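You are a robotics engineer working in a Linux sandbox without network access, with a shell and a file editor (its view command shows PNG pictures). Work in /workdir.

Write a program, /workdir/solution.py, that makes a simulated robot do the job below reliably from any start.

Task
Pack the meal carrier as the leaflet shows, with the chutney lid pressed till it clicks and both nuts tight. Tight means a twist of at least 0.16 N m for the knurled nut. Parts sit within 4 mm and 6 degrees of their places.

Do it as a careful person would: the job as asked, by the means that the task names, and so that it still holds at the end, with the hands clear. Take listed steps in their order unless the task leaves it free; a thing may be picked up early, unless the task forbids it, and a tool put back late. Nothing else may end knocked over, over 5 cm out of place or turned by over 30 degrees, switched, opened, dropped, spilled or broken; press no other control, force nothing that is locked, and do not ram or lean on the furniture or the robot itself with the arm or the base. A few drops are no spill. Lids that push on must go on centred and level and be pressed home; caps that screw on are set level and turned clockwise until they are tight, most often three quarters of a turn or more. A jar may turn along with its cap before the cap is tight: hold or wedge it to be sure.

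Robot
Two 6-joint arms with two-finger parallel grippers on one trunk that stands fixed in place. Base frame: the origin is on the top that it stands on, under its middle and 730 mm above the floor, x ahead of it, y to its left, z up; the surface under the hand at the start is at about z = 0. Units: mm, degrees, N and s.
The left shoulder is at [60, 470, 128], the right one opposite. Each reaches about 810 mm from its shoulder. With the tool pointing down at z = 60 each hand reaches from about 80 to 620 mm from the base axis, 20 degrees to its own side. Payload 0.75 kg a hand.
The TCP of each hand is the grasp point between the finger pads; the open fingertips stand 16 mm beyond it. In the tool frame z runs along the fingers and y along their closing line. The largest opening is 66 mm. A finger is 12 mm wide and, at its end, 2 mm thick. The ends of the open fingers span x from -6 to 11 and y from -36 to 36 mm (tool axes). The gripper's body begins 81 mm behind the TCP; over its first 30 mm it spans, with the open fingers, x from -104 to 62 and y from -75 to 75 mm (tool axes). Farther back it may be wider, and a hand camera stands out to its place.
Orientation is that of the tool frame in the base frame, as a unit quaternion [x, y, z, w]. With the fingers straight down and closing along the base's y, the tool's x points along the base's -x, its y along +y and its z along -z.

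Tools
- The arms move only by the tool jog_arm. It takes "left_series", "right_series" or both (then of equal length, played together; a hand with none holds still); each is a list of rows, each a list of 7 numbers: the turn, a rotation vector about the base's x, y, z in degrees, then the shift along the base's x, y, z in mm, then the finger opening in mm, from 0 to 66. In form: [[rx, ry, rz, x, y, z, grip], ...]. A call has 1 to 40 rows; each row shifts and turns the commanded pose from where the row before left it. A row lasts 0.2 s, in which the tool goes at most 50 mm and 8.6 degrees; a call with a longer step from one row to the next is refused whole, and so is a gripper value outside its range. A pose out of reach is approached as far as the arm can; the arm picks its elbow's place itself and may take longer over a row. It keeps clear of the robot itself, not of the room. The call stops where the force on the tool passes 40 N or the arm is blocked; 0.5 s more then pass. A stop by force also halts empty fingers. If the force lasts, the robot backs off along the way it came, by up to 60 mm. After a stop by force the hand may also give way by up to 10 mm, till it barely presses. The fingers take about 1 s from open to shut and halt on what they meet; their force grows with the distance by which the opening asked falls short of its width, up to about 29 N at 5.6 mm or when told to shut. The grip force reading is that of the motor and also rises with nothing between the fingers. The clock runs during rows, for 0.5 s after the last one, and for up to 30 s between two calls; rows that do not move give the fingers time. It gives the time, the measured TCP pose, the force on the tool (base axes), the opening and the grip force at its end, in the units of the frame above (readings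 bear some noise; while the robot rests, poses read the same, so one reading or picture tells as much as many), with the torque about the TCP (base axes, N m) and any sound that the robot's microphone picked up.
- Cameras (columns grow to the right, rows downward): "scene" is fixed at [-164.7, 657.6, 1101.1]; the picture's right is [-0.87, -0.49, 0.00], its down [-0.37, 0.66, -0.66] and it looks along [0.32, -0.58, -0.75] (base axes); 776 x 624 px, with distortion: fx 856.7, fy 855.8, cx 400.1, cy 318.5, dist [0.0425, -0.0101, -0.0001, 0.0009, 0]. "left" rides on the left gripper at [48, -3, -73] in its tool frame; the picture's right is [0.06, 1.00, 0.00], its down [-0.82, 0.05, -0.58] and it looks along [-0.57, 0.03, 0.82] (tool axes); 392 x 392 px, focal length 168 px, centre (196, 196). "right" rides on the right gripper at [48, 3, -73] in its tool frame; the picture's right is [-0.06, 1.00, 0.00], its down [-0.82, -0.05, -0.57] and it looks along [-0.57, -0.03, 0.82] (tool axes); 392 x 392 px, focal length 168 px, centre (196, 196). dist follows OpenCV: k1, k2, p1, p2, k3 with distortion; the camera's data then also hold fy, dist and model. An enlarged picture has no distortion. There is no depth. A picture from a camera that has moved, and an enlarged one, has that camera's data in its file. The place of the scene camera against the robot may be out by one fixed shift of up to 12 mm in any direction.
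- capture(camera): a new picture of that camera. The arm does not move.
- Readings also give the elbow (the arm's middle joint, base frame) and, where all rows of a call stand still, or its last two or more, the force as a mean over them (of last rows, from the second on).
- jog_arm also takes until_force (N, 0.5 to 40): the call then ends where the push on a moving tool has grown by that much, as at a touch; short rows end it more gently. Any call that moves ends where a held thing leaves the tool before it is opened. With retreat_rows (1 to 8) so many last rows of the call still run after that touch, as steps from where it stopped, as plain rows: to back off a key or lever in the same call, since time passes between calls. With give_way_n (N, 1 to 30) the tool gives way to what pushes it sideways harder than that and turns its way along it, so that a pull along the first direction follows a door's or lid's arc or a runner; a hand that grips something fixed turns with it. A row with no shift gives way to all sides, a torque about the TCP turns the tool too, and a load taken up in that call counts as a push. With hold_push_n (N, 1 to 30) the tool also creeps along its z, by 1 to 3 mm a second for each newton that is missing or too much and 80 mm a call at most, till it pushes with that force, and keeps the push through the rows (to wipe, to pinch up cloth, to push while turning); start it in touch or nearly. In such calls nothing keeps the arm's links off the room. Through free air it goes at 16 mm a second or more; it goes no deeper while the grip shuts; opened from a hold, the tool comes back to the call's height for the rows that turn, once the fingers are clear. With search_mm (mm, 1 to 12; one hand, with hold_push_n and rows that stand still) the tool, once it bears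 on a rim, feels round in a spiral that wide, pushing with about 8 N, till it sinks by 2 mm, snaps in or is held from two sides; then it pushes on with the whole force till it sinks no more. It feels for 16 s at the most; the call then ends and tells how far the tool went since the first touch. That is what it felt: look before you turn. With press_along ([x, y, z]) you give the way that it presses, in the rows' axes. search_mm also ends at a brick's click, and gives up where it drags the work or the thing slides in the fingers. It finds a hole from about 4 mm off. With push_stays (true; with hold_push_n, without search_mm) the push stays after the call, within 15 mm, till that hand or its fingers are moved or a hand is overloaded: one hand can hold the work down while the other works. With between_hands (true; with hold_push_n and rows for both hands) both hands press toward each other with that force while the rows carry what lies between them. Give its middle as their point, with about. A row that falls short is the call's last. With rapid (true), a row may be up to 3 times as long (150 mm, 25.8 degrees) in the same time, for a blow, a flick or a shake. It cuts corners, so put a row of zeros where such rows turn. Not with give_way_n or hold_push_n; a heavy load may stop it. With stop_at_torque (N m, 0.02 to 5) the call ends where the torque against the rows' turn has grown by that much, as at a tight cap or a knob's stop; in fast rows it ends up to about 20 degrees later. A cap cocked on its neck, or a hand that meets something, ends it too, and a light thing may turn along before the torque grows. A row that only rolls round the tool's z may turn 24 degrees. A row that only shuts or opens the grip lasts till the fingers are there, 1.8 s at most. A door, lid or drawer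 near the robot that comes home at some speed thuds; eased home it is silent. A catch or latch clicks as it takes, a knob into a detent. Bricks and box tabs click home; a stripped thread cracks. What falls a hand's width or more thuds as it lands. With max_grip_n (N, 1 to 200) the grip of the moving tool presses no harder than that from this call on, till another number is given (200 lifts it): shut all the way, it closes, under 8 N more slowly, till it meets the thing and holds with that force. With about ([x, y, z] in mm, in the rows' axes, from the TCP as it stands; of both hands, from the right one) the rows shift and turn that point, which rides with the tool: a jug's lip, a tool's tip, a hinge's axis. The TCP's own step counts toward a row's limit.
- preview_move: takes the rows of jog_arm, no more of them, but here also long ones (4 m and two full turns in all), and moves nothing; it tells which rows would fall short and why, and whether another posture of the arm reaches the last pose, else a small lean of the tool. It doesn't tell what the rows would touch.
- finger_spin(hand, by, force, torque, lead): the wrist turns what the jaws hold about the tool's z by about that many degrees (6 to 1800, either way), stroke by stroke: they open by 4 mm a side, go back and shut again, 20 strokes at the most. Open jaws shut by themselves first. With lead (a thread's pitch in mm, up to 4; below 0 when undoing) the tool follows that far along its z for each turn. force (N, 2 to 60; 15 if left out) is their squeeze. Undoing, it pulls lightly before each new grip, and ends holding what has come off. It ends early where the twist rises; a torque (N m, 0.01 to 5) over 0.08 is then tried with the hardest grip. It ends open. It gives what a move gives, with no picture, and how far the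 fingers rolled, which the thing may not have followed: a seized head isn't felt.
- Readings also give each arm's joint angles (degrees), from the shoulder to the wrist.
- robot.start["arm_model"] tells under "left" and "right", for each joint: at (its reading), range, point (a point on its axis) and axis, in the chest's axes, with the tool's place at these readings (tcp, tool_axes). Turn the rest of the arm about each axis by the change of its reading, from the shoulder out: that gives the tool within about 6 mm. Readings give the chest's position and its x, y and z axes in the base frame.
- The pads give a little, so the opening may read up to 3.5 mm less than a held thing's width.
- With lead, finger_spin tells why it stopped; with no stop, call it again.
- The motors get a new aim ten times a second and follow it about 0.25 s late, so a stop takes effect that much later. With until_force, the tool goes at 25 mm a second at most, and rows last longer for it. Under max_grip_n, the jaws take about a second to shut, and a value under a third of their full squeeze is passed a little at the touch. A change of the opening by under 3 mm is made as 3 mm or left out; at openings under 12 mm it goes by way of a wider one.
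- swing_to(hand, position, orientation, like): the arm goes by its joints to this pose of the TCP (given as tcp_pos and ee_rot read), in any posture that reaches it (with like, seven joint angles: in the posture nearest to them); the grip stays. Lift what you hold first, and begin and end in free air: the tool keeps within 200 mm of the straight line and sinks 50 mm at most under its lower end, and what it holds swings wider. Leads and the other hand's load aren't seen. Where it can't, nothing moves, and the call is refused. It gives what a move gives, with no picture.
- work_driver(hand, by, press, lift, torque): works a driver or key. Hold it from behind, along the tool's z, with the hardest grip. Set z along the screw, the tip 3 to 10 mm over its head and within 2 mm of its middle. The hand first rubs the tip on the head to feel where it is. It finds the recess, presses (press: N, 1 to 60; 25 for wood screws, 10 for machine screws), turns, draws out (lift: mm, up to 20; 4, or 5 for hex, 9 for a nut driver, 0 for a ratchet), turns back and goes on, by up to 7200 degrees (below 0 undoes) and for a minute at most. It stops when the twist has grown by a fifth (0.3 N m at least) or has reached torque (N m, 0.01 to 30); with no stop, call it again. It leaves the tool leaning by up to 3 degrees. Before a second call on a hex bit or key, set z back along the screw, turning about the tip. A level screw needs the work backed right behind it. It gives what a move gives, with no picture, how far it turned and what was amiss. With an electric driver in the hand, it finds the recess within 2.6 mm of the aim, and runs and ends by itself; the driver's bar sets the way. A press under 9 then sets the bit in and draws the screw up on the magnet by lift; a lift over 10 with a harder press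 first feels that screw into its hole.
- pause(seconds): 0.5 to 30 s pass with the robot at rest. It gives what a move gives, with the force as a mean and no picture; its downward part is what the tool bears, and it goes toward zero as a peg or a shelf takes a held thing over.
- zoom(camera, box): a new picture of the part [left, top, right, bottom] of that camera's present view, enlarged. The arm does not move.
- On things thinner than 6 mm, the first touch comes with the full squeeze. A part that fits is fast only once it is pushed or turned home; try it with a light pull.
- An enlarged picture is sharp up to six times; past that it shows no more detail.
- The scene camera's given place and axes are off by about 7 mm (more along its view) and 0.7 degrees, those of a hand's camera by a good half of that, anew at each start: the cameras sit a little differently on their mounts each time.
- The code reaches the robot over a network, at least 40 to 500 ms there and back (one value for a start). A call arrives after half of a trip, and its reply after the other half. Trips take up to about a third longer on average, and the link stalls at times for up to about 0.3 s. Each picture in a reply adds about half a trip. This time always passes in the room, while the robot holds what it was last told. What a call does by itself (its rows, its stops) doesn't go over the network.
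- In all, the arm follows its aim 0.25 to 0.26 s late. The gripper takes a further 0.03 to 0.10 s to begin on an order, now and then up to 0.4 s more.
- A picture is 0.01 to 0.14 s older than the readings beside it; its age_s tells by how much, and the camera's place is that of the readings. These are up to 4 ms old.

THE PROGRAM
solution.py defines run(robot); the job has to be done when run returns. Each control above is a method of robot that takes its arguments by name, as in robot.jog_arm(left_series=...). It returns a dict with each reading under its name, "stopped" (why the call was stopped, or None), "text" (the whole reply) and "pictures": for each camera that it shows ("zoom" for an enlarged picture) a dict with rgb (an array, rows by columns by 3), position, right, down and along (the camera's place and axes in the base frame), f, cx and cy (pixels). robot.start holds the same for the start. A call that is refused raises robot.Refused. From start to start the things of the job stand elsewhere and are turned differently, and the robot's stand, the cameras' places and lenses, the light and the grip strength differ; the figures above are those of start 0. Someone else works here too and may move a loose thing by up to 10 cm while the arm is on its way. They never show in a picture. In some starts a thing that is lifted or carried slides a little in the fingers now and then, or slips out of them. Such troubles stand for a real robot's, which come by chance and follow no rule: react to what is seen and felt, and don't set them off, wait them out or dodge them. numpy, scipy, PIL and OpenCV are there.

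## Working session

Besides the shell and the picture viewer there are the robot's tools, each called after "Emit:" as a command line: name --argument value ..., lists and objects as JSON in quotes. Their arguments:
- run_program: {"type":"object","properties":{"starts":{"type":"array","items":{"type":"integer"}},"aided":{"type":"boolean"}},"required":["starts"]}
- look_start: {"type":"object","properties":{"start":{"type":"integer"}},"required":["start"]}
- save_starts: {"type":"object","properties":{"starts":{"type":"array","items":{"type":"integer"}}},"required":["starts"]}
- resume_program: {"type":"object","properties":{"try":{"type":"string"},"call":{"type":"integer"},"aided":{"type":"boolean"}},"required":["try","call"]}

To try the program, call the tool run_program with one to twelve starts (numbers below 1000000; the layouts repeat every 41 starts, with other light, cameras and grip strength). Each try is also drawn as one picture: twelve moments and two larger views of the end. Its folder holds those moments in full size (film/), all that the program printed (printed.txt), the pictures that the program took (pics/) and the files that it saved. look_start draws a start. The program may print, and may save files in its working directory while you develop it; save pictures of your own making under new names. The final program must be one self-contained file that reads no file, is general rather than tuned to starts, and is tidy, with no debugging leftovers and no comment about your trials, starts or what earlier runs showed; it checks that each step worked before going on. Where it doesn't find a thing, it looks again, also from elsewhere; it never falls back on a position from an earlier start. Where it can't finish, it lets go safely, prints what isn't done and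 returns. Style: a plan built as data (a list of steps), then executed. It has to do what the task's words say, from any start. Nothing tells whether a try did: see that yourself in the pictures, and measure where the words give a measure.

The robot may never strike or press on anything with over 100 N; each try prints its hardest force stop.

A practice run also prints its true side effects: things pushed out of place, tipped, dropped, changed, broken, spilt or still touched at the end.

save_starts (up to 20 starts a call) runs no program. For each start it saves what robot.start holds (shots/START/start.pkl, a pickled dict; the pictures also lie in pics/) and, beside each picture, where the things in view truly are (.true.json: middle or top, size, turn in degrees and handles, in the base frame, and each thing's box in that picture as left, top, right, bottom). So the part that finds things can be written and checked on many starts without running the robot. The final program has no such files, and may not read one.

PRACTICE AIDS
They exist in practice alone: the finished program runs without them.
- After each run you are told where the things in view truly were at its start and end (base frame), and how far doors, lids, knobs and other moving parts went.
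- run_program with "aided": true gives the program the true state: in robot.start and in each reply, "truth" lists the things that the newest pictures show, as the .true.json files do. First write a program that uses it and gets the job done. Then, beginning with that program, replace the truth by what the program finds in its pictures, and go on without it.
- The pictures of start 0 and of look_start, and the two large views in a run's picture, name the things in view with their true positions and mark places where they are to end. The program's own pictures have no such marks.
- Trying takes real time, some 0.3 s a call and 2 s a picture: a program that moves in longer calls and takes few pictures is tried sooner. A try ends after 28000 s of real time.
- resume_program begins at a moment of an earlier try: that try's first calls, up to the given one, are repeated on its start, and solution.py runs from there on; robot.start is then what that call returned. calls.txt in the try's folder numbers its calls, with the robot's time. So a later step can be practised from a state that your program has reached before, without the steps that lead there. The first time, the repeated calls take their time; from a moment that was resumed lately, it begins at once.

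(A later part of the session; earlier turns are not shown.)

```bash
cd /workdir && cat src/00_head.py src/10_geometry.py src/20_parts.py src/50_plan.py
```

```text
"""Packs the meal carrier: three tins, chutney pot and lid, carrier lid, handle, two nuts and the spoon."""

import copy
from contextlib import suppress
from typing import NamedTuple

import cv2
import numpy as np
from scipy.ndimage import gaussian_filter1d
from scipy.optimize import least_squares
from scipy.spatial.transform import Rotation

# ---------------------------------------------------------------- geometry

X, Y, Z = np.eye(3)
inv = np.linalg.inv
norm = np.linalg.norm


def pose(rotation=np.eye(3), place=(0, 0, 0)):
    T = np.eye(4)
    T[:3, :3], T[:3, 3] = rotation, place
    return T


def shift(x=0.0, y=0.0, z=0.0):
    return pose(place=(x, y, z))


def turn(axis, degrees):
    axis = np.asarray(axis, float)
    return pose(Rotation.from_rotvec(axis / norm(axis) * np.radians(degrees)).as_matrix())


def upright(place, yaw):
    return shift(*place) @ turn(Z, yaw)


def apply(T, points):
    return np.asarray(points, float) @ T[:3, :3].T + T[:3, 3]


def twist(vector, origin):
    """The motion that turns by vector[:3] (radians) about origin and shifts by vector[3:]."""
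    R = Rotation.from_rotvec(vector[:3]).as_matrix()
    return pose(R, origin - R @ origin + vector[3:])


def difference(goal, now):
    """The turn (radians) and the shift of the origin that lead from one pose to another."""
    return np.r_[Rotation.from_matrix(goal[:3, :3] @ now[:3, :3].T).as_rotvec(), goal[:3, 3] - now[:3, 3]]


def blend(a, b, share):
    return twist(share * difference(b, a), a[:3, 3]) @ a


def yaw_of(T):
    return np.degrees(np.arctan2(T[1, 0], T[0, 0]))


def tilt_of(T):
    return np.degrees(np.arccos(np.clip(T[2, 2], -1, 1)))


def wrap(degrees, period=360):
    return (degrees + period / 2) % period - period / 2


class Prism:
    """An upright solid: a disc or ring at a, or a bar from a to b, between two heights."""

    def __init__(self, a, radius, low, high, b=None, bore=0, holes=(), square=False, rims=(1, 1), drawn=True,
                 place=np.eye(4)):
        self.a = np.array(a, float)
        span = np.zeros(2) if b is None else np.array(b, float) - self.a
        self.length = norm(span)
        self.along = span / self.length if self.length else np.array([1.0, 0.0])
        self.across = np.array([-self.along[1], self.along[0]])
        self.radius, self.low, self.high, self.bore = radius, low, high, bore
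        self.holes, self.square, self.rims, self.drawn = holes, square, rims, drawn
        self.place, self.unplace = place, inv(place)

    def edges(self, eye, step):
        """Points on the edges and outlines seen from eye, each with its tangent and outward normal."""
        eye, found = apply(self.unplace, eye), [np.zeros((0, 9))]

        def arc(centre, radius, z, start, sweep, outward=1):
            n = int(max(5 * sweep / np.pi, sweep * radius / step))
            t = start + (np.arange(n) + 0.5) / n * sweep
            out = np.c_[np.cos(t), np.sin(t), 0 * t]
            found.append(np.c_[np.r_[centre, z] + radius * out, np.cross(Z, out), outward * out])

        def line(p, q, out):
            n = max(2, int(norm(q - p) / step))
            t = (np.arange(n)[:, None] + 0.5) / n
            found.append(np.c_[p + t * (q - p), np.tile(np.r_[(q - p) / norm(q - p), out, 0], (n, 1))])

        b, side = self.a + self.length * self.along, self.radius * self.across
        heading = np.arctan2(self.along[1], self.along[0])
        for z in [z for z, rim in zip((self.low, self.high), self.rims) if rim and self.drawn]:
            for sign, end in ((1, b), (-1, self.a)):
                if self.length:
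                    line(np.r_[self.a + sign * side, z], np.r_[b + sign * side, z], sign * self.across)
                if self.square:
                    line(np.r_[end + side, z], np.r_[end - side, z], sign * self.along)
                else:
                    arc(end, self.radius, z, heading - sign * np.pi / 2, np.pi)
            for centre, radius in [*self.holes, *([(self.a, self.bore)] if self.bore else [])]:
                arc(centre, radius, z, 0, 2 * np.pi, -1)
        sight = eye[:2] - self.a
        if self.drawn and not self.length and norm(sight) > self.radius:
            for sign in (1, -1):
                t = np.arctan2(sight[1], sight[0]) + sign * np.arccos(self.radius / norm(sight))
                out = np.array([np.cos(t), np.sin(t)])
                foot = self.a + self.radius * out
                line(np.r_[foot, self.low], np.r_[foot, self.high], out)
        found, R = np.vstack(found), self.place[:3, :3]
        return np.c_[apply(self.place, found[:, :3]), found[:, 3:6] @ R.T, found[:, 6:] @ R.T]

    def covers(self, xy, margin=0.0):
        u, w = (xy - self.a) @ self.along, (xy - self.a) @ self.across
        if self.square:
            return (abs(w) < self.radius - margin) & (u > margin) & (u < self.length - margin)
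        r = np.hypot(w, u - np.clip(u, 0, self.length))
        inside = (r < self.radius - margin) & ((r > self.bore + margin) | (self.bore == 0))
        for centre, radius in self.holes:
            inside &= norm(xy - centre, axis=-1) > radius + margin
        return inside

    def contains(self, points):
        p = apply(self.unplace, points)
        return self.covers(p[:, :2]) & (p[:, 2] > self.low - 0.01) & (p[:, 2] < self.high + 0.01)

    def hides(self, points, eye, margin=0.15):
        p = apply(self.unplace, points)
        ray = apply(self.unplace, eye) - p
        rise = np.where(abs(ray[:, 2]) < 1e-9, 1e-9, ray[:, 2])
        cuts = np.clip([(self.low + margin - p[:, 2]) / rise, (self.high - margin - p[:, 2]) / rise], 0, 1)
        enter, leave = cuts.min(0), cuts.max(0)
        start, run = p[:, :2] + enter[:, None] * ray[:, :2], (leave - enter)[:, None] * ray[:, :2]
        if self.length:
            hit = self.covers(start + np.linspace(0, 1, 7)[:, None, None] * run, margin).any(0)
        else:
            k = np.clip(((self.a - start) * run).sum(1) / np.maximum((run * run).sum(1), 1e-9), 0, 1)
            nearest = norm(start + k[:, None] * run - self.a, axis=1)
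            farthest = np.maximum(norm(start - self.a, axis=1), norm(start + run - self.a, axis=1))
            hit = (nearest < self.radius - margin) & ((farthest > self.bore + margin) | (self.bore == 0))
        return hit & (leave > enter)


# ---------------------------------------------------------------- the parts
# Each part has its origin under its middle and its x axis along the line of the two rods.

SPAN, ROD_TOP, PLATE, TUBE_TOP = 72.0, 168.0, 5.0, 45.0
TIN_RADIUS, TIN_HEIGHT, EAR = 52.5, 42.0, 30.0
CAP_TOP, TRAY_FLOOR = 14.1, 4.0
MIDDLE = (0, 0)
RODS = ((-SPAN, 0), (SPAN, 0))
TUBE = (0, -72.0)
BOWL = shift(z=105) @ turn(X, -90) @ np.diag([1, 22 / 15, 1, 1])


def ears(low, root):
    return [Prism((np.sign(rod[0]) * root, 0), 11, low, low + 3, b=rod, holes=[(rod, 4.45)]) for rod in RODS]


def tin(filling):
    return [Prism(MIDDLE, TIN_RADIUS, 2.5, TIN_HEIGHT, bore=48.9), *ears(EAR, 60.6),
            Prism(MIDDLE, 50, 0, filling, drawn=False)]


SHAPES = {
    "frame": [Prism(MIDDLE, 55.8, 0, PLATE), Prism(RODS[0], 11, 0, PLATE, b=RODS[1]),
              Prism(MIDDLE, 11, 0, PLATE, b=(0, -83), square=True), Prism(TUBE, 8.5, PLATE, TUBE_TOP, bore=6.6),
              *[Prism(rod, 3, PLATE, ROD_TOP - 0.5, rims=(0, 1)) for rod in RODS]],
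    "rice tin": tin(25),
    "lentil tin": tin(25),
    "date tin": tin(3) + [Prism(MIDDLE, 22.5, 3, 14.5, bore=19.5, rims=(0, 1))],
    "chutney pot": [Prism(MIDDLE, 18.5, 2.3, 26, bore=15.85), Prism(MIDDLE, 17, 0, 19, drawn=False)],
    "chutney lid": [Prism(MIDDLE, 18, 5, CAP_TOP), Prism(MIDDLE, 13.8, 0, 5, rims=(1, 0), drawn=False)],
    "carrier lid": [Prism(MIDDLE, 51.9, 0, 3), Prism(MIDDLE, 22, 3, 14.9), *ears(0, 45)],
    "handle": [Prism(RODS[0], 11, 0, 5, b=RODS[1], holes=[(rod, 4.5) for rod in RODS]),
               Prism(MIDDLE, 6.9, -24, 24, place=shift(z=40) @ turn(Y, 90)),
               *[Prism((x, 0), 2.9, 5, 32, rims=(0, 0)) for x in (-31.2, 31.2)]],
    "nut": [Prism(MIDDLE, 13.65, 4, 15, bore=3.25), Prism(MIDDLE, 8, 0, 4, bore=3.25, rims=(1, 0), drawn=False)],
    "spoon": [Prism(MIDDLE, 4, 3, 84, rims=(1, 0)), Prism(MIDDLE, 15, -2.7, -1.4, place=BOWL),
              Prism(MIDDLE, 8.4, 2.4, 2.6, rims=(0, 1), place=BOWL)],
    "spoon stand": [Prism(MIDDLE, 9, 0, 30, bore=4.8)],
}


class Fall(NamedTuple):
    """A way in which a part may lie after it has slipped from the fingers."""
    kind: str
    pose: np.ndarray  # over the spot where it lies
    roll: float  # how far to turn it back, so that it settles nearer to upright when it is let go


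FALLS = {
    "lying handle": Fall("handle", shift(0, 39.7, 11.5) @ turn(X, 96.5), 68),
    "lying spoon": Fall("spoon", shift(0, 64, 4) @ turn(X, 90) @ turn(Z, 180), 0),
    "nut on edge": Fall("nut", shift(0, 9.5, 13.6) @ turn(X, 90), 65),
    "upturned nut": Fall("nut", shift(z=15) @ turn(X, 180), 80),
    "chutney lid on edge": Fall("chutney lid", shift(0, 9.5, 18) @ turn(X, 90), 65),
    "upturned chutney lid": Fall("chutney lid", shift(z=CAP_TOP) @ turn(X, 180), 80),
}


def moved(shape, motion, drawn=False):
    twin = copy.copy(shape)
    twin.place, twin.unplace, twin.drawn = motion @ shape.place, inv(motion @ shape.place), shape.drawn or drawn
    return twin


SHAPES.update({kind: [moved(shape, fall.pose, True) for shape in SHAPES[fall.kind]] for kind, fall in FALLS.items()})


class Part:
    def __init__(self, name, place=None, kind=None):
        self.name, self.pose = name, place
        self.upright_kind = "nut" if name.endswith("nut") else name
        self.become(kind or self.upright_kind)

    def become(self, kind):
        self.kind, self.shapes = kind, SHAPES[kind]

    def at(self, place):
        twin = copy.copy(self)
        twin.pose = place
        return twin

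    def edges(self, eye, step):
        """The part's edge points and tangents in the base frame, less those inside the part itself."""
        found = np.vstack([shape.edges(apply(inv(self.pose), eye), step) for shape in self.shapes])
        for shape in self.shapes:
            found = found[~shape.contains(found[:, :3] + 0.6 * found[:, 6:])]
        return apply(self.pose, found[:, :3]), found[:, 3:6] @ self.pose[:3, :3].T

    def outline(self):
        """Points all over the part."""
        return self.edges(apply(self.pose, (300, 0, 300)), 6)[0]

    def hides(self, points, eye):
        back = inv(self.pose)
        points, eye = apply(back, points), apply(back, eye)
        return np.any([shape.hides(points, eye) for shape in self.shapes], axis=0)

    def covers(self, points, margin):
        """Which points lie under or over the part, or within margin of that."""
        return np.any([shape.covers(apply(inv(self.pose), points)[:, :2], -margin) for shape in self.shapes], axis=0)


def merged(parts):
    """Parts in the carrier's frame, as one."""
    whole = Part("frame")
    whole.shapes = [moved(shape, part.pose) for part in parts for shape in part.shapes]
    return whole


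# ---------------------------------------------------------------- the plan

class Handling(NamedTuple):
    """How a kind of part is held."""
    grips: list  # tool poses in the part's frame
    turns: tuple  # turns about its z that leave it looking the same
    gap: float  # the opening on the way in
    width: float  # the opening that holds it
    force: float


class Step(NamedTuple):
    action: str
    side: str
    part: str = ""
    seat: tuple = (0, 0, 0)  # the part's place in the carrier's frame
    turns: tuple = (0, 180)  # the ways round it may go in
    entry: float = 0.0  # its height when it meets the rods, ring, pot or tube
    play: float = 1.0  # how well it has to be lined up by then
    aim: float = -3.0  # how far over its seat the hand aims when it sets the part down
    carry: float = ROD_TOP + 14  # its height on the way


def pinch(point, yaw=0.0, lean=0.0):
    """The tool pose that has the ends of the finger pads at point."""
    return hand(point, yaw, lean) @ shift(x=-3, z=-12)


def leaning(grips):
    """The same pinches, with the hand leaning out of the way of something tall."""
    return [pinch(apply(grip, (3, 0, 12)), yaw_of(grip) + half, lean)
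            for grip in grips for half in HALF for lean in (-38, 0, 42)]


HALF, ROUND = (0, 180), tuple(range(0, 360, 30))
BY_THE_WALL = Handling([pinch((0, 50.7, 34), yaw) for yaw in HALF], HALF, 22, 3, 200)
HANDLING = {
    "frame": Handling([pinch((*TUBE, 26), yaw) for yaw in HALF], (0,), 45, 18, 200),
    "rice tin": BY_THE_WALL,
    "lentil tin": BY_THE_WALL,
    "date tin": BY_THE_WALL,
    "chutney pot": Handling([pinch((0, 0, 19.5), 0, 20)], ROUND, 56, 35.8, 15),
    "chutney lid": Handling([pinch((0, 0, 11.5), 0, 20)], ROUND, 56, 35, 15),
    "carrier lid": Handling([pinch((0, 0, 9.5), 90)], HALF, 64, 42.5, 200),
    "handle": Handling([pinch((0, 0, 35))], HALF, 40, 12, 200),
    "nut": Handling([hand((0, 0, 20))], ROUND, 50, 27.2, 20),
    "spoon": Handling([pinch((0, 0, 113), yaw) for yaw in HALF], (0,), 30, 5.3, 200),
    "lying handle": Handling([shift(z=7) @ turn(X, 12) @ pinch((0, 0, -1), yaw) for yaw in HALF], (0,), 26, 12.5, 200),
    "lying spoon": Handling([pinch((0, y, 4), yaw) for y in (0, 40) for yaw in (-90, 90)], (0,), 22, 6.5, 200),
    "nut on edge": Handling([pinch((0, 0, 12), 90, 30)], (0,), 46, 27.2, 20),
    "upturned nut": Handling([pinch((0, 0, 8), 90, 44)], ROUND, 46, 27.2, 20),
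    "chutney lid on edge": Handling([pinch((0, 0, 16), 90, 30)], (0,), 54, 35, 15),
    "upturned chutney lid": Handling([pinch((0, 0, 7.5), 90, 44)], ROUND, 54, 35, 15),
}
SLANTED = pinch((0, 0, 6), -90, -38)  # the grip that lets the hand stand a lying spoon up

PLAN = [
    Step("survey", "left"),
    Step("survey", "right"),
    Step("set out", "right", "frame", carry=25),
    Step("put on", "left", "rice tin", (0, 0, PLATE), entry=ROD_TOP - EAR),
    Step("put on", "right", "lentil tin", (0, 0, PLATE + TIN_HEIGHT), entry=ROD_TOP - EAR),
    Step("put on", "left", "date tin", (0, 0, PLATE + 2 * TIN_HEIGHT), entry=ROD_TOP - EAR),
    Step("put on", "left", "chutney pot", (0, 0, 93), (90,), entry=103.5),
    Step("put on", "left", "chutney lid", (0, 0, 115), (90,), entry=119, aim=-5),
    Step("press", "right", "chutney lid", (0, 0, 115)),
    Step("put on", "right", "carrier lid", (0, 0, 131), entry=ROD_TOP),
    Step("put on", "right", "handle", (0, 0, 147), entry=ROD_TOP),
    Step("put on", "right", "first nut", (*RODS[0], 159), entry=ROD_TOP, play=0.7),
    Step("screw down", "right", "first nut", (*RODS[0], 152)),
    Step("put on", "right", "second nut", (*RODS[1], 159), entry=ROD_TOP, play=0.7),
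    Step("screw down", "right", "second nut", (*RODS[1], 152)),
    Step("put on", "left", "spoon", (*TUBE, PLATE), (0,), entry=TUBE_TOP, play=1.8, aim=6, carry=60),
]

ON_TRAYS = {
    "left": ["rice tin", "date tin", "chutney pot", "chutney lid", "spoon"],
    "right": ["lentil tin", "carrier lid", "handle", "first nut", "second nut", "frame"],
}
SURVEY = {
    "left": [hand((300, 235, 270)), hand((210, 265, 200), -20, 25), hand((330, 175, 220), 80),
             hand((340, 275, 220), -95, 15)],
    "right": [hand((300, -305, 270)), hand((210, -335, 200), 20, 25), hand((330, -245, 220), -80),
              hand((340, -345, 220), 95, 15)],
}
THREADED = ("rice tin", "lentil tin", "date tin", "carrier lid", "handle")
LANDMARKS = ("rice tin", "lentil tin", "date tin", "carrier lid", *DISCS)  # kinds that one picture shows surely
ATTEMPTS = 6
TOUCHING = 0.7  # the crowding at which a grip is ruled out
IN_SIGHT = 115.0  # from this height on, the stack does not hide a part from the other hand's camera
TIGHT = 0.25  # N m as read: the 0.16 that are asked for, the wrist's friction and a margin
CLEAR = 230.0  # from this height on, the fingers clear everything on the table
```

```bash
cd /workdir && cat src/30_vision.py src/35_detect.py
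```

```text
# ---------------------------------------------------------------- fitting the parts' edges to pictures

SHADE = 0.227  # the power of the light in which edges in the shade count about as much as bright ones


class View:
    """A picture and the place of its camera (x right, y down, z along its view)."""

    def __init__(self, picture, place, angles=None):
        self.rgb, self.pose, self.angles = picture["rgb"], place, angles
        self.focal, self.centre = picture["f"], np.array([picture["cx"], picture["cy"]])
        self.size = np.array(self.rgb.shape[1::-1])
        self.light = (self.rgb.astype(np.float32) + 4) ** 2.2  # in this scale, blur leaves an edge in its place
        self.image = 16 * self.light ** SHADE
        self.clear = np.ones(self.rgb.shape[:2], np.uint8)
        self.maps = {}
        self.gx, self.gy = self.slopes(0.8)
        self.grain = max(1.0, float(np.percentile(np.sqrt((self.gx ** 2 + self.gy ** 2).sum(2)), 30)))

    def slopes(self, blur):
        smooth = cv2.GaussianBlur(self.image, (0, 0), blur)
        return [cv2.Sobel(smooth, -1, *order, ksize=1) / 2 for order in ((1, 0), (0, 1))]

    @property
    def eye(self):
        return self.pose[:3, 3]

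    def project(self, points):
        local = apply(inv(self.pose), points)
        return local[..., :2] / np.maximum(local[..., 2:], 1.0) * self.focal + self.centre, local[..., 2]

    def shows(self, pixels, border=3):
        inside = ((pixels > border) & (pixels < self.size - border)).all(-1)
        at = np.clip(pixels, 0, self.size - 1).astype(int)
        return inside & (self.clear[at[..., 1], at[..., 0]] > 0)

    def edge_map(self, blur):
        """Sharp edges (not soft shadows), thinned, as (cos, sin) of twice their direction, spread by blur pixels."""
        if 0 not in self.maps:
            xx, yy, xy = (self.gx ** 2).sum(2), (self.gy ** 2).sum(2), (self.gx * self.gy).sum(2)
            slope, double = np.hypot(xx - yy, 2 * xy) ** 0.5, np.arctan2(2 * xy, xx - yy)
            v, u = np.indices(slope.shape, np.float32)
            du, dv = np.cos(double / 2), np.sin(double / 2)
            crest = np.all([slope >= cv2.remap(slope, u + s * du, v + s * dv, cv2.INTER_LINEAR) for s in (1, -1)], 0)
            power = np.maximum(slope - norm(np.dstack(self.slopes(3.5)), axis=2), 0) ** 2
            weight = crest * self.clear * power / (power + (2.5 * self.grain) ** 2)
            self.maps[0] = np.dstack([weight * np.cos(double), weight * np.sin(double)]).astype(np.float32)
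        if blur not in self.maps:
            spread = cv2.GaussianBlur(self.maps[0], (0, 0), blur) * np.float32(2.5 * blur)
            self.maps[blur] = spread / np.maximum(1, norm(spread, axis=2, keepdims=True))
        return self.maps[blur]

    def edge_score(self, pixels, normals, blur):
        """How well each row of pixels lies on edges that have these normals, summed over the row."""
        double = np.c_[normals[:, 0] ** 2 - normals[:, 1] ** 2, 2 * normals[:, 0] * normals[:, 1]]
        found = cv2.remap(self.edge_map(blur), np.float32(pixels - 0.5), None, cv2.INTER_LINEAR)
        return found.reshape(len(pixels), -1) @ double.astype(np.float32).ravel()

    def nearest_edges(self, pixels, normals, reach):
        """For each pixel, the offset along its normal to the likeliest edge, and that edge's weight."""
        steps = np.arange(-2 * reach - 2.5, 2 * reach + 2.6, 0.5)
        line = pixels[:, None] + steps[None, :, None] * normals[:, None] - 0.5
        tangents = normals[:, None, ::-1] * [-1, 1]
        profile = np.mean([cv2.remap(self.light, (line + k * tangents).astype(np.float32), None, cv2.INTER_LINEAR,
                                     borderMode=cv2.BORDER_REPLICATE) for k in (-1.2, 0, 1.2)], axis=0)
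        scale = 32 * SHADE * profile.mean(1, keepdims=True) ** (SHADE - 1)
        slope = norm(scale * gaussian_filter1d(profile, 1.1, axis=1, order=1), axis=2)
        before, here, after = slope[:, 2:-4], slope[:, 3:-3], slope[:, 4:-2]
        strength = here ** 2 / (here ** 2 + (3 * self.grain) ** 2) * ((here >= before) & (here > after))
        best = (strength * np.sqrt(here) * np.exp(-0.5 * (steps[3:-3] / reach) ** 2)).argmax(1)
        pick = np.arange(len(best)), best
        bend = np.minimum(before[pick] - 2 * here[pick] + after[pick], -1e-6)
        return steps[3:-3][best] + np.clip(0.25 * (before[pick] - after[pick]) / bend, -0.3, 0.3), strength[pick]


class Freedom:
    """A way in which some parts or views may be off together: turns about origin and shifts, with their spread."""

    def __init__(self, bodies, origin, degrees=0.0, mm=0.0):
        spread = np.r_[np.radians(np.broadcast_to(degrees, 3)), np.broadcast_to(mm, 3)]
        self.bodies, self.origin = list(bodies), np.array(origin, float)
        self.basis = np.diag(spread)[:, spread > 0]

    def times(self, factor):
        wider = copy.copy(self)
        wider.basis = factor * self.basis
        return wider


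def sliding(bodies, degrees, mm):
    """The freedom of things that stand on the table."""
    return Freedom(bodies, bodies[0].pose[:3, 3], (0, 0, degrees), (mm, mm, 0))


class Fit:
    """Moves parts and views within their freedoms until the parts' edges lie on those in the pictures."""

    def __init__(self, views, parts, freedoms, screens=()):
        self.views, self.parts, self.freedoms, self.screens = views, parts, freedoms, [*parts, *screens]
        ends = np.cumsum([f.basis.shape[1] for f in freedoms])
        self.slices = [slice(end - f.basis.shape[1], end) for f, end in zip(freedoms, ends)]
        self.first = {body: body.pose for f in freedoms for body in f.bodies}
        self.sighted, self.sights = dict(self.first), {}
        self.state = np.zeros(ends[-1])
        self.information = np.eye(ends[-1])
        self.support, self.count = {}, {}

    def place(self, state):
        self.state = state
        for body, first in self.first.items():
            body.pose = first
        for freedom, part in zip(self.freedoms, self.slices):
            motion = twist(freedom.basis @ state[part], freedom.origin)
            for body in freedom.bodies:
                body.pose = motion @ body.pose

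    def visible(self, spacing):
        """Per view and part: the edge points and tangents that it shows, in the part's frame."""
        if any(norm(difference(body.pose, old) * [100, 100, 100, 1, 1, 1]) > 3 for body, old in self.sighted.items()):
            self.sighted, self.sights = {body: body.pose for body in self.first}, {}
        if spacing not in self.sights:
            self.sights[spacing] = []
            for view in self.views:
                found = [part.edges(view.eye, spacing * norm(part.pose[:3, 3] + 15 * Z - view.eye) / view.focal)
                         for part in self.parts]
                points, tangents = (np.vstack(each) for each in zip(*found))
                owner = np.repeat(np.arange(len(found)), [len(each[0]) for each in found])
                pixels, depth = view.project(points)
                length = norm(view.project(points + 0.01 * tangents)[0] - pixels, axis=1) * depth / (0.01 * view.focal)
                thinned = np.diff(np.cumsum(np.clip(1.6 * length, 0, 1)) // 1, prepend=0) > 0
                keep = view.shows(pixels) & (depth > 15) & (length > 0.2) & thinned
                for screen in self.screens:
                    keep[keep] = ~screen.hides(points[keep], view.eye)
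                for index, part in enumerate(self.parts):
                    own = keep & (owner == index)
                    if own.sum() >= 4:
                        local = apply(inv(part.pose), points[own]), tangents[own] @ part.pose[:3, :3]
                        self.sights[spacing].append((view, part, *local))
        return self.sights[spacing]

    def samples(self, spacing=3.0):
        """Per view and part: its visible edge pixels, their normals, and how the state moves them."""
        for view, part, points, tangents in self.visible(spacing):
            points = apply(part.pose, points)
            pixels, depth = view.project(points)
            rays = (pixels - view.centre) / view.focal
            by_point = (view.pose[:3, :2].T - rays[:, :, None] * view.pose[:3, 2]) * (view.focal / depth)[:, None, None]
            ahead = np.einsum("nij,nj->ni", by_point, tangents @ part.pose[:3, :3].T)
            by_state = np.zeros((len(points), 2, len(self.state)))
            for freedom, columns in zip(self.freedoms, self.slices):
                sign = (part in freedom.bodies) - (view in freedom.bodies)
                if sign:
                    by_twist = np.concatenate([np.cross((points - freedom.origin)[:, None], by_point), by_point], 2)
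                    by_state[:, :, columns] = sign * by_twist @ freedom.basis
            yield view, part, pixels, ahead[:, ::-1] * [-1, 1] / norm(ahead, axis=1)[:, None], by_state

    def solve(self, rounds=3):
        """The best of several searches, and of the first guess, each one refined."""
        def merit():
            return self.quality() - 0.003 * self.state @ self.state, self.state

        found = [self.refine() and merit()]
        for seed in range(rounds):
            self.place(max(found, key=lambda entry: entry[0])[1] if seed % 2 else 0 * self.state)
            found.append(self.search(seed).refine() and merit())
        self.place(max(found, key=lambda entry: entry[0])[1])
        return self.refine((1.0, 0.8))

    def search(self, seed=0, tries=2500):
        """Tries many states, narrowing in on the best; for errors beyond the reach of refine."""
        rng = np.random.default_rng(seed)
        samples = [sample for sample in self.samples(5.0) if sample[4].any()]
        if not samples:
            return self
        moves = np.vstack([s[4].reshape(-1, len(self.state)) for s in samples])
        gains, axes = np.linalg.eigh(moves.T @ moves / len(moves) * 2)
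        gains = np.sqrt(np.maximum(gains, 1e-9))
        blurs = [b for b in (12, 8, 5, 3, 2, 1.3, 1) if b < max(gains.max() / 3, 2.1)]
        states = rng.normal(size=(tries, len(gains))) * 1.2 * np.minimum(1, gains / blurs[0]) @ axes.T
        states[0] = 0
        for blur in blurs:
            score = -1.0 * ((states + self.state) ** 2).sum(1)
            for view, _, pixels, normals, by_state in samples:
                moved = np.float32(states) @ np.float32(by_state).reshape(-1, len(gains)).T
                score += view.edge_score(np.float32(pixels) + moved.reshape(tries, -1, 2), normals, blur)
            ranked = states[np.argsort(-score)[:tries // 3]]
            spots, free, best = ranked @ axes * gains, np.ones(len(ranked), bool), []
            while len(best) < 40 and free.any():
                best.append(ranked[free.argmax()])
                free &= norm(spots - spots[free.argmax()], axis=1) > 1.2 * blur
            parents = np.r_[np.arange(len(best)), (len(best) * rng.random(tries - len(best)) ** 2).astype(int)]
            jitter = rng.normal(size=states.shape) * np.minimum(0.5, 0.7 * blur / gains) @ axes.T
            jitter[:len(best)] = 0
            states = np.array(best)[parents] + jitter
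        self.place(self.state + best[0])
        return self

    def refine(self, reaches=(2.0, 1.5, 1.0, 1.0, 0.8)):
        for reach in reaches:
            self.information, pull = np.eye(len(self.state)), -self.state
            self.support, self.count = {}, {}
            for view, part, pixels, normals, by_state in self.samples():
                offset, weight = view.nearest_edges(pixels, normals, reach)
                self.support[view, part] = float(np.mean((abs(offset) < 1) * weight))
                self.count[view, part] = len(offset)
                weight = weight / (1 + (offset / (0.7 * reach)) ** 2) ** 2 / reach ** 2
                slope = np.einsum("ni,nik->nk", normals, by_state)
                self.information = self.information + slope.T @ (weight[:, None] * slope)
                pull = pull + slope.T @ (weight * offset)
            self.place(self.state + np.linalg.solve(self.information, pull))
        return self

    def quality(self, part=None, view=None):
        """The share of the visible edges that were found in the pictures."""
        keys = [key for key in self.count if view in (None, key[0]) and part in (None, key[1])]
        return sum(self.support[key] * self.count[key] for key in keys) / (sum(self.count[key] for key in keys) + 3)


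def fitted(views, parts, freedoms, screens=()):
    """A solved fit; where it is poor, one with three times the freedom if that is clearly better."""
    fit = Fit(views, parts, freedoms, screens).solve()
    if fit.quality() < 0.65:
        wide = Fit(views, parts, [freedom.times(3) for freedom in freedoms], screens).solve()
        if wide.quality() > fit.quality() + 0.08:
            return wide
        fit.place(fit.state)
    return fit


def measure(across, own, stack, part, pads, leeway):
    """Fits two hands' views to the carrier's stack, and the part to both; pads is where the own hand holds it."""
    held = pads is not None
    watcher = Freedom([across], 100 * Z, (0.3, 0.3, 1), (3, 3, 2))
    worker = Freedom([own, part] if held else [own], 100 * Z, (0.3, 0.3, 1), (3, 3, 2))
    loose = Freedom([part], pads if held else part.pose[:3, 3], leeway, leeway)
    views, parts = [across, own], [*stack, part]
    fitted([across], stack, [watcher], [part])
    if held:
        Fit([own], [part], [loose.times(0.6)], stack).solve()
    for _ in range(2):
        fitted(views if held else [own], parts if held else stack, [worker], [] if held else [part])
        fitted(views, [part], [loose], stack)
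        play = [sliding([each], 0.3, 0.4) for each in stack[1:]]
        fit = Fit(views, parts, [watcher, worker, loose, *play]).refine()
        if fit.quality(part, across) > 0.6:
            break
    for each in stack[1:]:
        if 0.15 < fit.quality(each) < 0.5:
            Fit(views, [each], [sliding([each], 0.7, 1.2)], [other for other in parts if other is not each]).solve(1)
    return fit


def camera_pose(picture):
    axes = np.c_[picture["right"], picture["down"], picture["along"]]
    return pose(Rotation.from_matrix(axes).as_matrix(), picture["position"])


class Fingers:
    """The straight outlines of a hand's two fingers, as its own camera sees them (tool frame)."""

    TIP = ((8.4, -0.35, 16), (-1.2, -0.35, 16))
    INNER = ((-1.2, -0.35, 16), (-17.8, 4.2, -30))
    OUTER = ((8.4, 1.2, 16), (18.1, 20.0, -30))

    def __init__(self, opening, place=np.eye(4)):
        self.opening, self.pose = opening, place

    def spread(self, points, side):
        return (np.array(points, float) + [0, self.opening / 2, 0]) * [1, side, 1]

    def edges(self, eye=None, step=None):
        lines = [(self.spread(line, side), count) for side in (1, -1)
                 for line, count in ((self.TIP, 8), (self.INNER, 25), (self.OUTER, 25))]
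        points = np.vstack([a + np.linspace(0.1, 0.9, n)[:, None] * (b - a) for (a, b), n in lines])
        tangents = np.vstack([np.tile((b - a) / norm(b - a), (n, 1)) for (a, b), n in lines])
        return apply(self.pose, points), tangents @ self.pose[:3, :3].T

    def hides(self, points, eye):
        return np.zeros(len(points), bool)

    def mask(self, view):
        """Marks the pixels that the fingers cover in the hand's own picture."""
        blade = [*self.TIP, (8.4, 1.2, 16), (-27, 6, -75), (-27, 28, -75), (18.1, 20, -30), (22, 28, -48)]
        knuckle = [(15, 2, -25), (18, 20, -30), (29, 3, -44), (29, 27, -44), (25, 3, -60), (25, 27, -60), (-25, 6, -75)]
        for side in (1, -1):
            for corners in (blade, knuckle):
                pixels = view.project(apply(self.pose, self.spread(corners, side)))[0]
                hull = cv2.convexHull(np.clip(pixels, -20000, 20000).astype(np.int32))
                cv2.fillConvexPoly(view.clear, hull, 0)
        view.clear = cv2.erode(view.clear, np.ones((7, 7), np.uint8))


def find_mount(picture, nominal, opening):
    """Where a hand's camera truly sits on the tool, from its dark fingers against the lighter room."""
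    view, fingers = View(picture, nominal), Fingers(opening)
    points, tangents = fingers.edges()
    pixels = view.project(points)[0]
    normals = (view.project(points + 0.01 * tangents)[0] - pixels)[:, ::-1] * [-1, 1]
    normals /= norm(normals, axis=1)[:, None]
    for side, rows in zip((1, -1), np.split(np.arange(len(points)), 2)):
        inside = view.project(fingers.spread([(2, 6, -5)], side))[0]
        normals[rows] *= np.sign(((pixels[rows] - inside) * normals[rows]).sum(1))[:, None]
    light = np.log(cv2.GaussianBlur(picture["rgb"].max(2).astype(np.float32), (0, 0), 1) + 8)
    best = np.zeros(3)
    for step, reach in ((1.5, 12), (0.4, 5)):
        offsets = best + step * (np.indices([2 * reach + 1] * 3).reshape(3, -1).T - reach)
        moved = view.project(points - offsets[:, None])[0]
        outer, inner = (cv2.remap(light, (moved + k * normals).astype(np.float32), None, cv2.INTER_LINEAR,
                                  borderMode=cv2.BORDER_REPLICATE) for k in (2 + step, -2 - step))
        best = offsets[np.clip(outer - inner, -1, 1).sum(1).argmax()]
    view.pose = shift(*best) @ nominal
    fit = Fit([view], [fingers], [Freedom([view], view.eye, 0.25, 5)]).refine()
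    return view.pose, fit.quality()


# ---------------------------------------------------------------- finding a part anywhere on the table

COLOURS = {  # the lowest and the highest hue, saturation and value
    "blue": ((195, 0.15, 0.2), (260, 1, 1)),
    "yellow": ((37, 0.5, 0.5), (65, 1, 1)),
    "red": ((-20, 0.3, 0.3), (17, 1, 1)),
    "green": ((55, 0.3, 0.1), (130, 1, 0.7)),
    "orange": ((14, 0.62, 0.5), (36, 1, 1)),
    "white": ((-60, 0, 0.55), (300, 0.32, 1)),
    "grey": ((-60, 0, 0.15), (300, 0.38, 1)),
    "black": ((-60, 0, 0), (300, 0.6, 0.35)),
    "light": ((-60, 0, 0.27), (300, 1, 1)),
    "wood": ((15, 0.28, 0.3), (55, 0.8, 1)),
}
MARKS = {  # circles on and round each part, as radius, height and colour
    "frame": [(35, PLATE, "grey"), (70, 0, "wood")],
    "rice tin": [(50.7, TIN_HEIGHT, "blue")],
    "lentil tin": [(50.7, TIN_HEIGHT, "yellow")],
    "date tin": [(50.7, TIN_HEIGHT, "red")],
    "chutney pot": [(6, 19, "green")],
    "chutney lid": [(10, CAP_TOP, "orange")],
    "carrier lid": [(40, 3, "white")],
    "handle": [(3, 44, "black"), (35, 0, "light")],
    "nut": [(9, 15, "black"), (25, 0, "light")],
    "spoon": [(14, 0, "grey")],
    "lying handle": [(3, 11, "black"), (22, 0, "light")],
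    "lying spoon": [(25, 0, "light")],
    "nut on edge": [(3, 22, "black"), (28, 0, "light")],
    "upturned nut": [(9, 11, "black"), (25, 0, "light")],
    "chutney lid on edge": [(3, 30, "orange")],
    "upturned chutney lid": [(16, 9, "orange")],
}
FIRST_TURNS = {"frame": range(0, 360, 12), "handle": range(0, 180, 8), "spoon": range(-180, 0, 45),
               "lying handle": range(0, 360, 8), "lying spoon": range(0, 360, 8),
               "nut on edge": range(0, 360, 20), "chutney lid on edge": range(0, 360, 20)}
DISCS = ("chutney pot", "chutney lid", "nut", "upturned nut", "upturned chutney lid")
SEEN = 0.5  # the share of a part's edges that a picture has to show


def with_stand(part):
    return [part, Part("spoon stand", part.pose)] if part.kind == "spoon" else [part]


def askew(parts):
    """The freedom of things that may have come to rest on the rim of a tray."""
    return Freedom(parts, parts[0].pose[:3, 3], (6, 6, 2), (2, 2, 4))


def colour_share(views, spots, radius, height, colour):
    """For each spot, how much of a circle round it has this colour."""
    t = np.radians(np.arange(0, 360, 30))
    points = spots[:, None] + np.c_[radius * np.cos(t), radius * np.sin(t), height + 0 * t]
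    hits, count = 0, 3
    for view in views:
        hsv = cv2.cvtColor(np.float32(view.rgb) / 255, cv2.COLOR_RGB2HSV)
        hsv[..., 0] = (hsv[..., 0] + 60) % 360 - 60
        matches = cv2.dilate(cv2.inRange(hsv, *COLOURS[colour]), np.ones((3, 3), np.uint8))
        pixels, depth = view.project(points)
        shown = view.shows(pixels) & (depth > 15)
        found = cv2.remap(matches, np.float32(pixels - 0.5), None, cv2.INTER_NEAREST)
        hits, count = hits + (shown & (found > 0)).sum(1), count + shown.sum(1)
    return hits / count


def scan(views, part, shifts, mm):
    """How well the part's edges lie on those in the views, to within mm, at each of these shifts."""
    score, group = np.zeros(len(shifts)), with_stand(part)
    for view in views:
        points, tangents = (np.vstack(each) for each in zip(*[each.edges(view.eye, 1.5 * mm) for each in group]))
        shown = ~np.any([each.hides(points, view.eye) for each in group], axis=0)
        pixels, depth = view.project(points[shown])
        ahead = view.project(points[shown] + 0.01 * tangents[shown])[0] - pixels
        if depth.min() > 15:
            normals = ahead[:, ::-1] * [-1, 1] / np.maximum(norm(ahead, axis=1), 1e-9)[:, None]
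            blur = int(np.clip(0.7 * mm * view.focal / np.median(depth) + 0.5, 1, 8))
            score += view.edge_score(view.project(points[shown] + shifts[:, None])[0], normals, blur)
    return score


def best_place(views, part, spots, yaws, mm):
    """The best score among these spots and turns, and the pose that has it."""
    found, middle = [], spots.mean(0)
    for yaw in yaws:
        score = scan(views, part.at(upright(middle, yaw)), spots - middle, mm)
        found.append((score.max(), upright(spots[score.argmax()], yaw)))
    return max(found, key=lambda entry: entry[0])


def around(place, mm, step=4):
    return place[:3, 3] + np.mgrid[-mm:mm + 1:step, -mm:mm + 1:step, 0:1].reshape(3, -1).T


def search(views, part, spots, others, yaws=None):
    """Looks for a part at these spots and turns; where it finds it, sets its pose."""
    yaws = FIRST_TURNS.get(part.kind, [0]) if yaws is None else yaws
    cells = np.unique(spots // 70, axis=0, return_inverse=True)[1].ravel()
    found = sorted((best_place(views, part, spots[cells == cell], yaws, 3) for cell in set(cells)), key=lambda f: -f[0])
    best = 0.0
    for score, place in [entry for entry in found[:3] if entry[0] > 0.6 * found[0][0]]:
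        if part.kind not in DISCS:
            one_sided = part.kind == "frame" or part.kind in FALLS
            turns = yaw_of(place) + np.arange(-12, 13, 3) if one_sided else range(-180, 0, 3)
            place = best_place(views, part, around(place, 4, 2), turns, 2)[1]
        group = with_stand(part.at(place))
        freedom = askew(group) if part.kind in FALLS else sliding(group, 2, 2)
        quality = Fit(views, group, [freedom], others).solve(1).quality()
        if quality > max(best + 0.05, 0.45):
            best, part.pose = quality, group[0].pose
    return best > 0


def detect(views, part, others, sign):
    """Searches the free room on one side of the table for a part, where the colours allow it."""
    x, y = np.mgrid[90:530:4, -130:500:4].reshape(2, -1)
    spots = np.c_[x, sign * y, np.full(len(x), 0 if part.kind == "frame" else TRAY_FLOOR)]
    for other in others:
        spots = spots[~other.covers(spots, 8)]
    for mark in MARKS[part.kind]:
        spots = spots[colour_share(views, spots, *mark) > 0.4]
        if not len(spots):
            return False
    return search(views, part, spots, others)


def evidence(views, part, place, others):
    """Fits a part that is near a place to two close views; the more of its edges they show, the higher."""
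    if not search(views[:1], part, around(place, 44), others):
        return 0
    views, group = [views[0], copy.copy(views[1])], with_stand(part)
    fit = Fit(views, group, [askew(group), Freedom(views[1:], place[:3, 3], 0, 1)], others).solve()
    if tilt_of(part.pose) < 2.5:
        part.pose = upright(part.pose[:3, 3], yaw_of(part.pose))
    return (fit.quality() - SEEN) * sum(fit.count.values())
```

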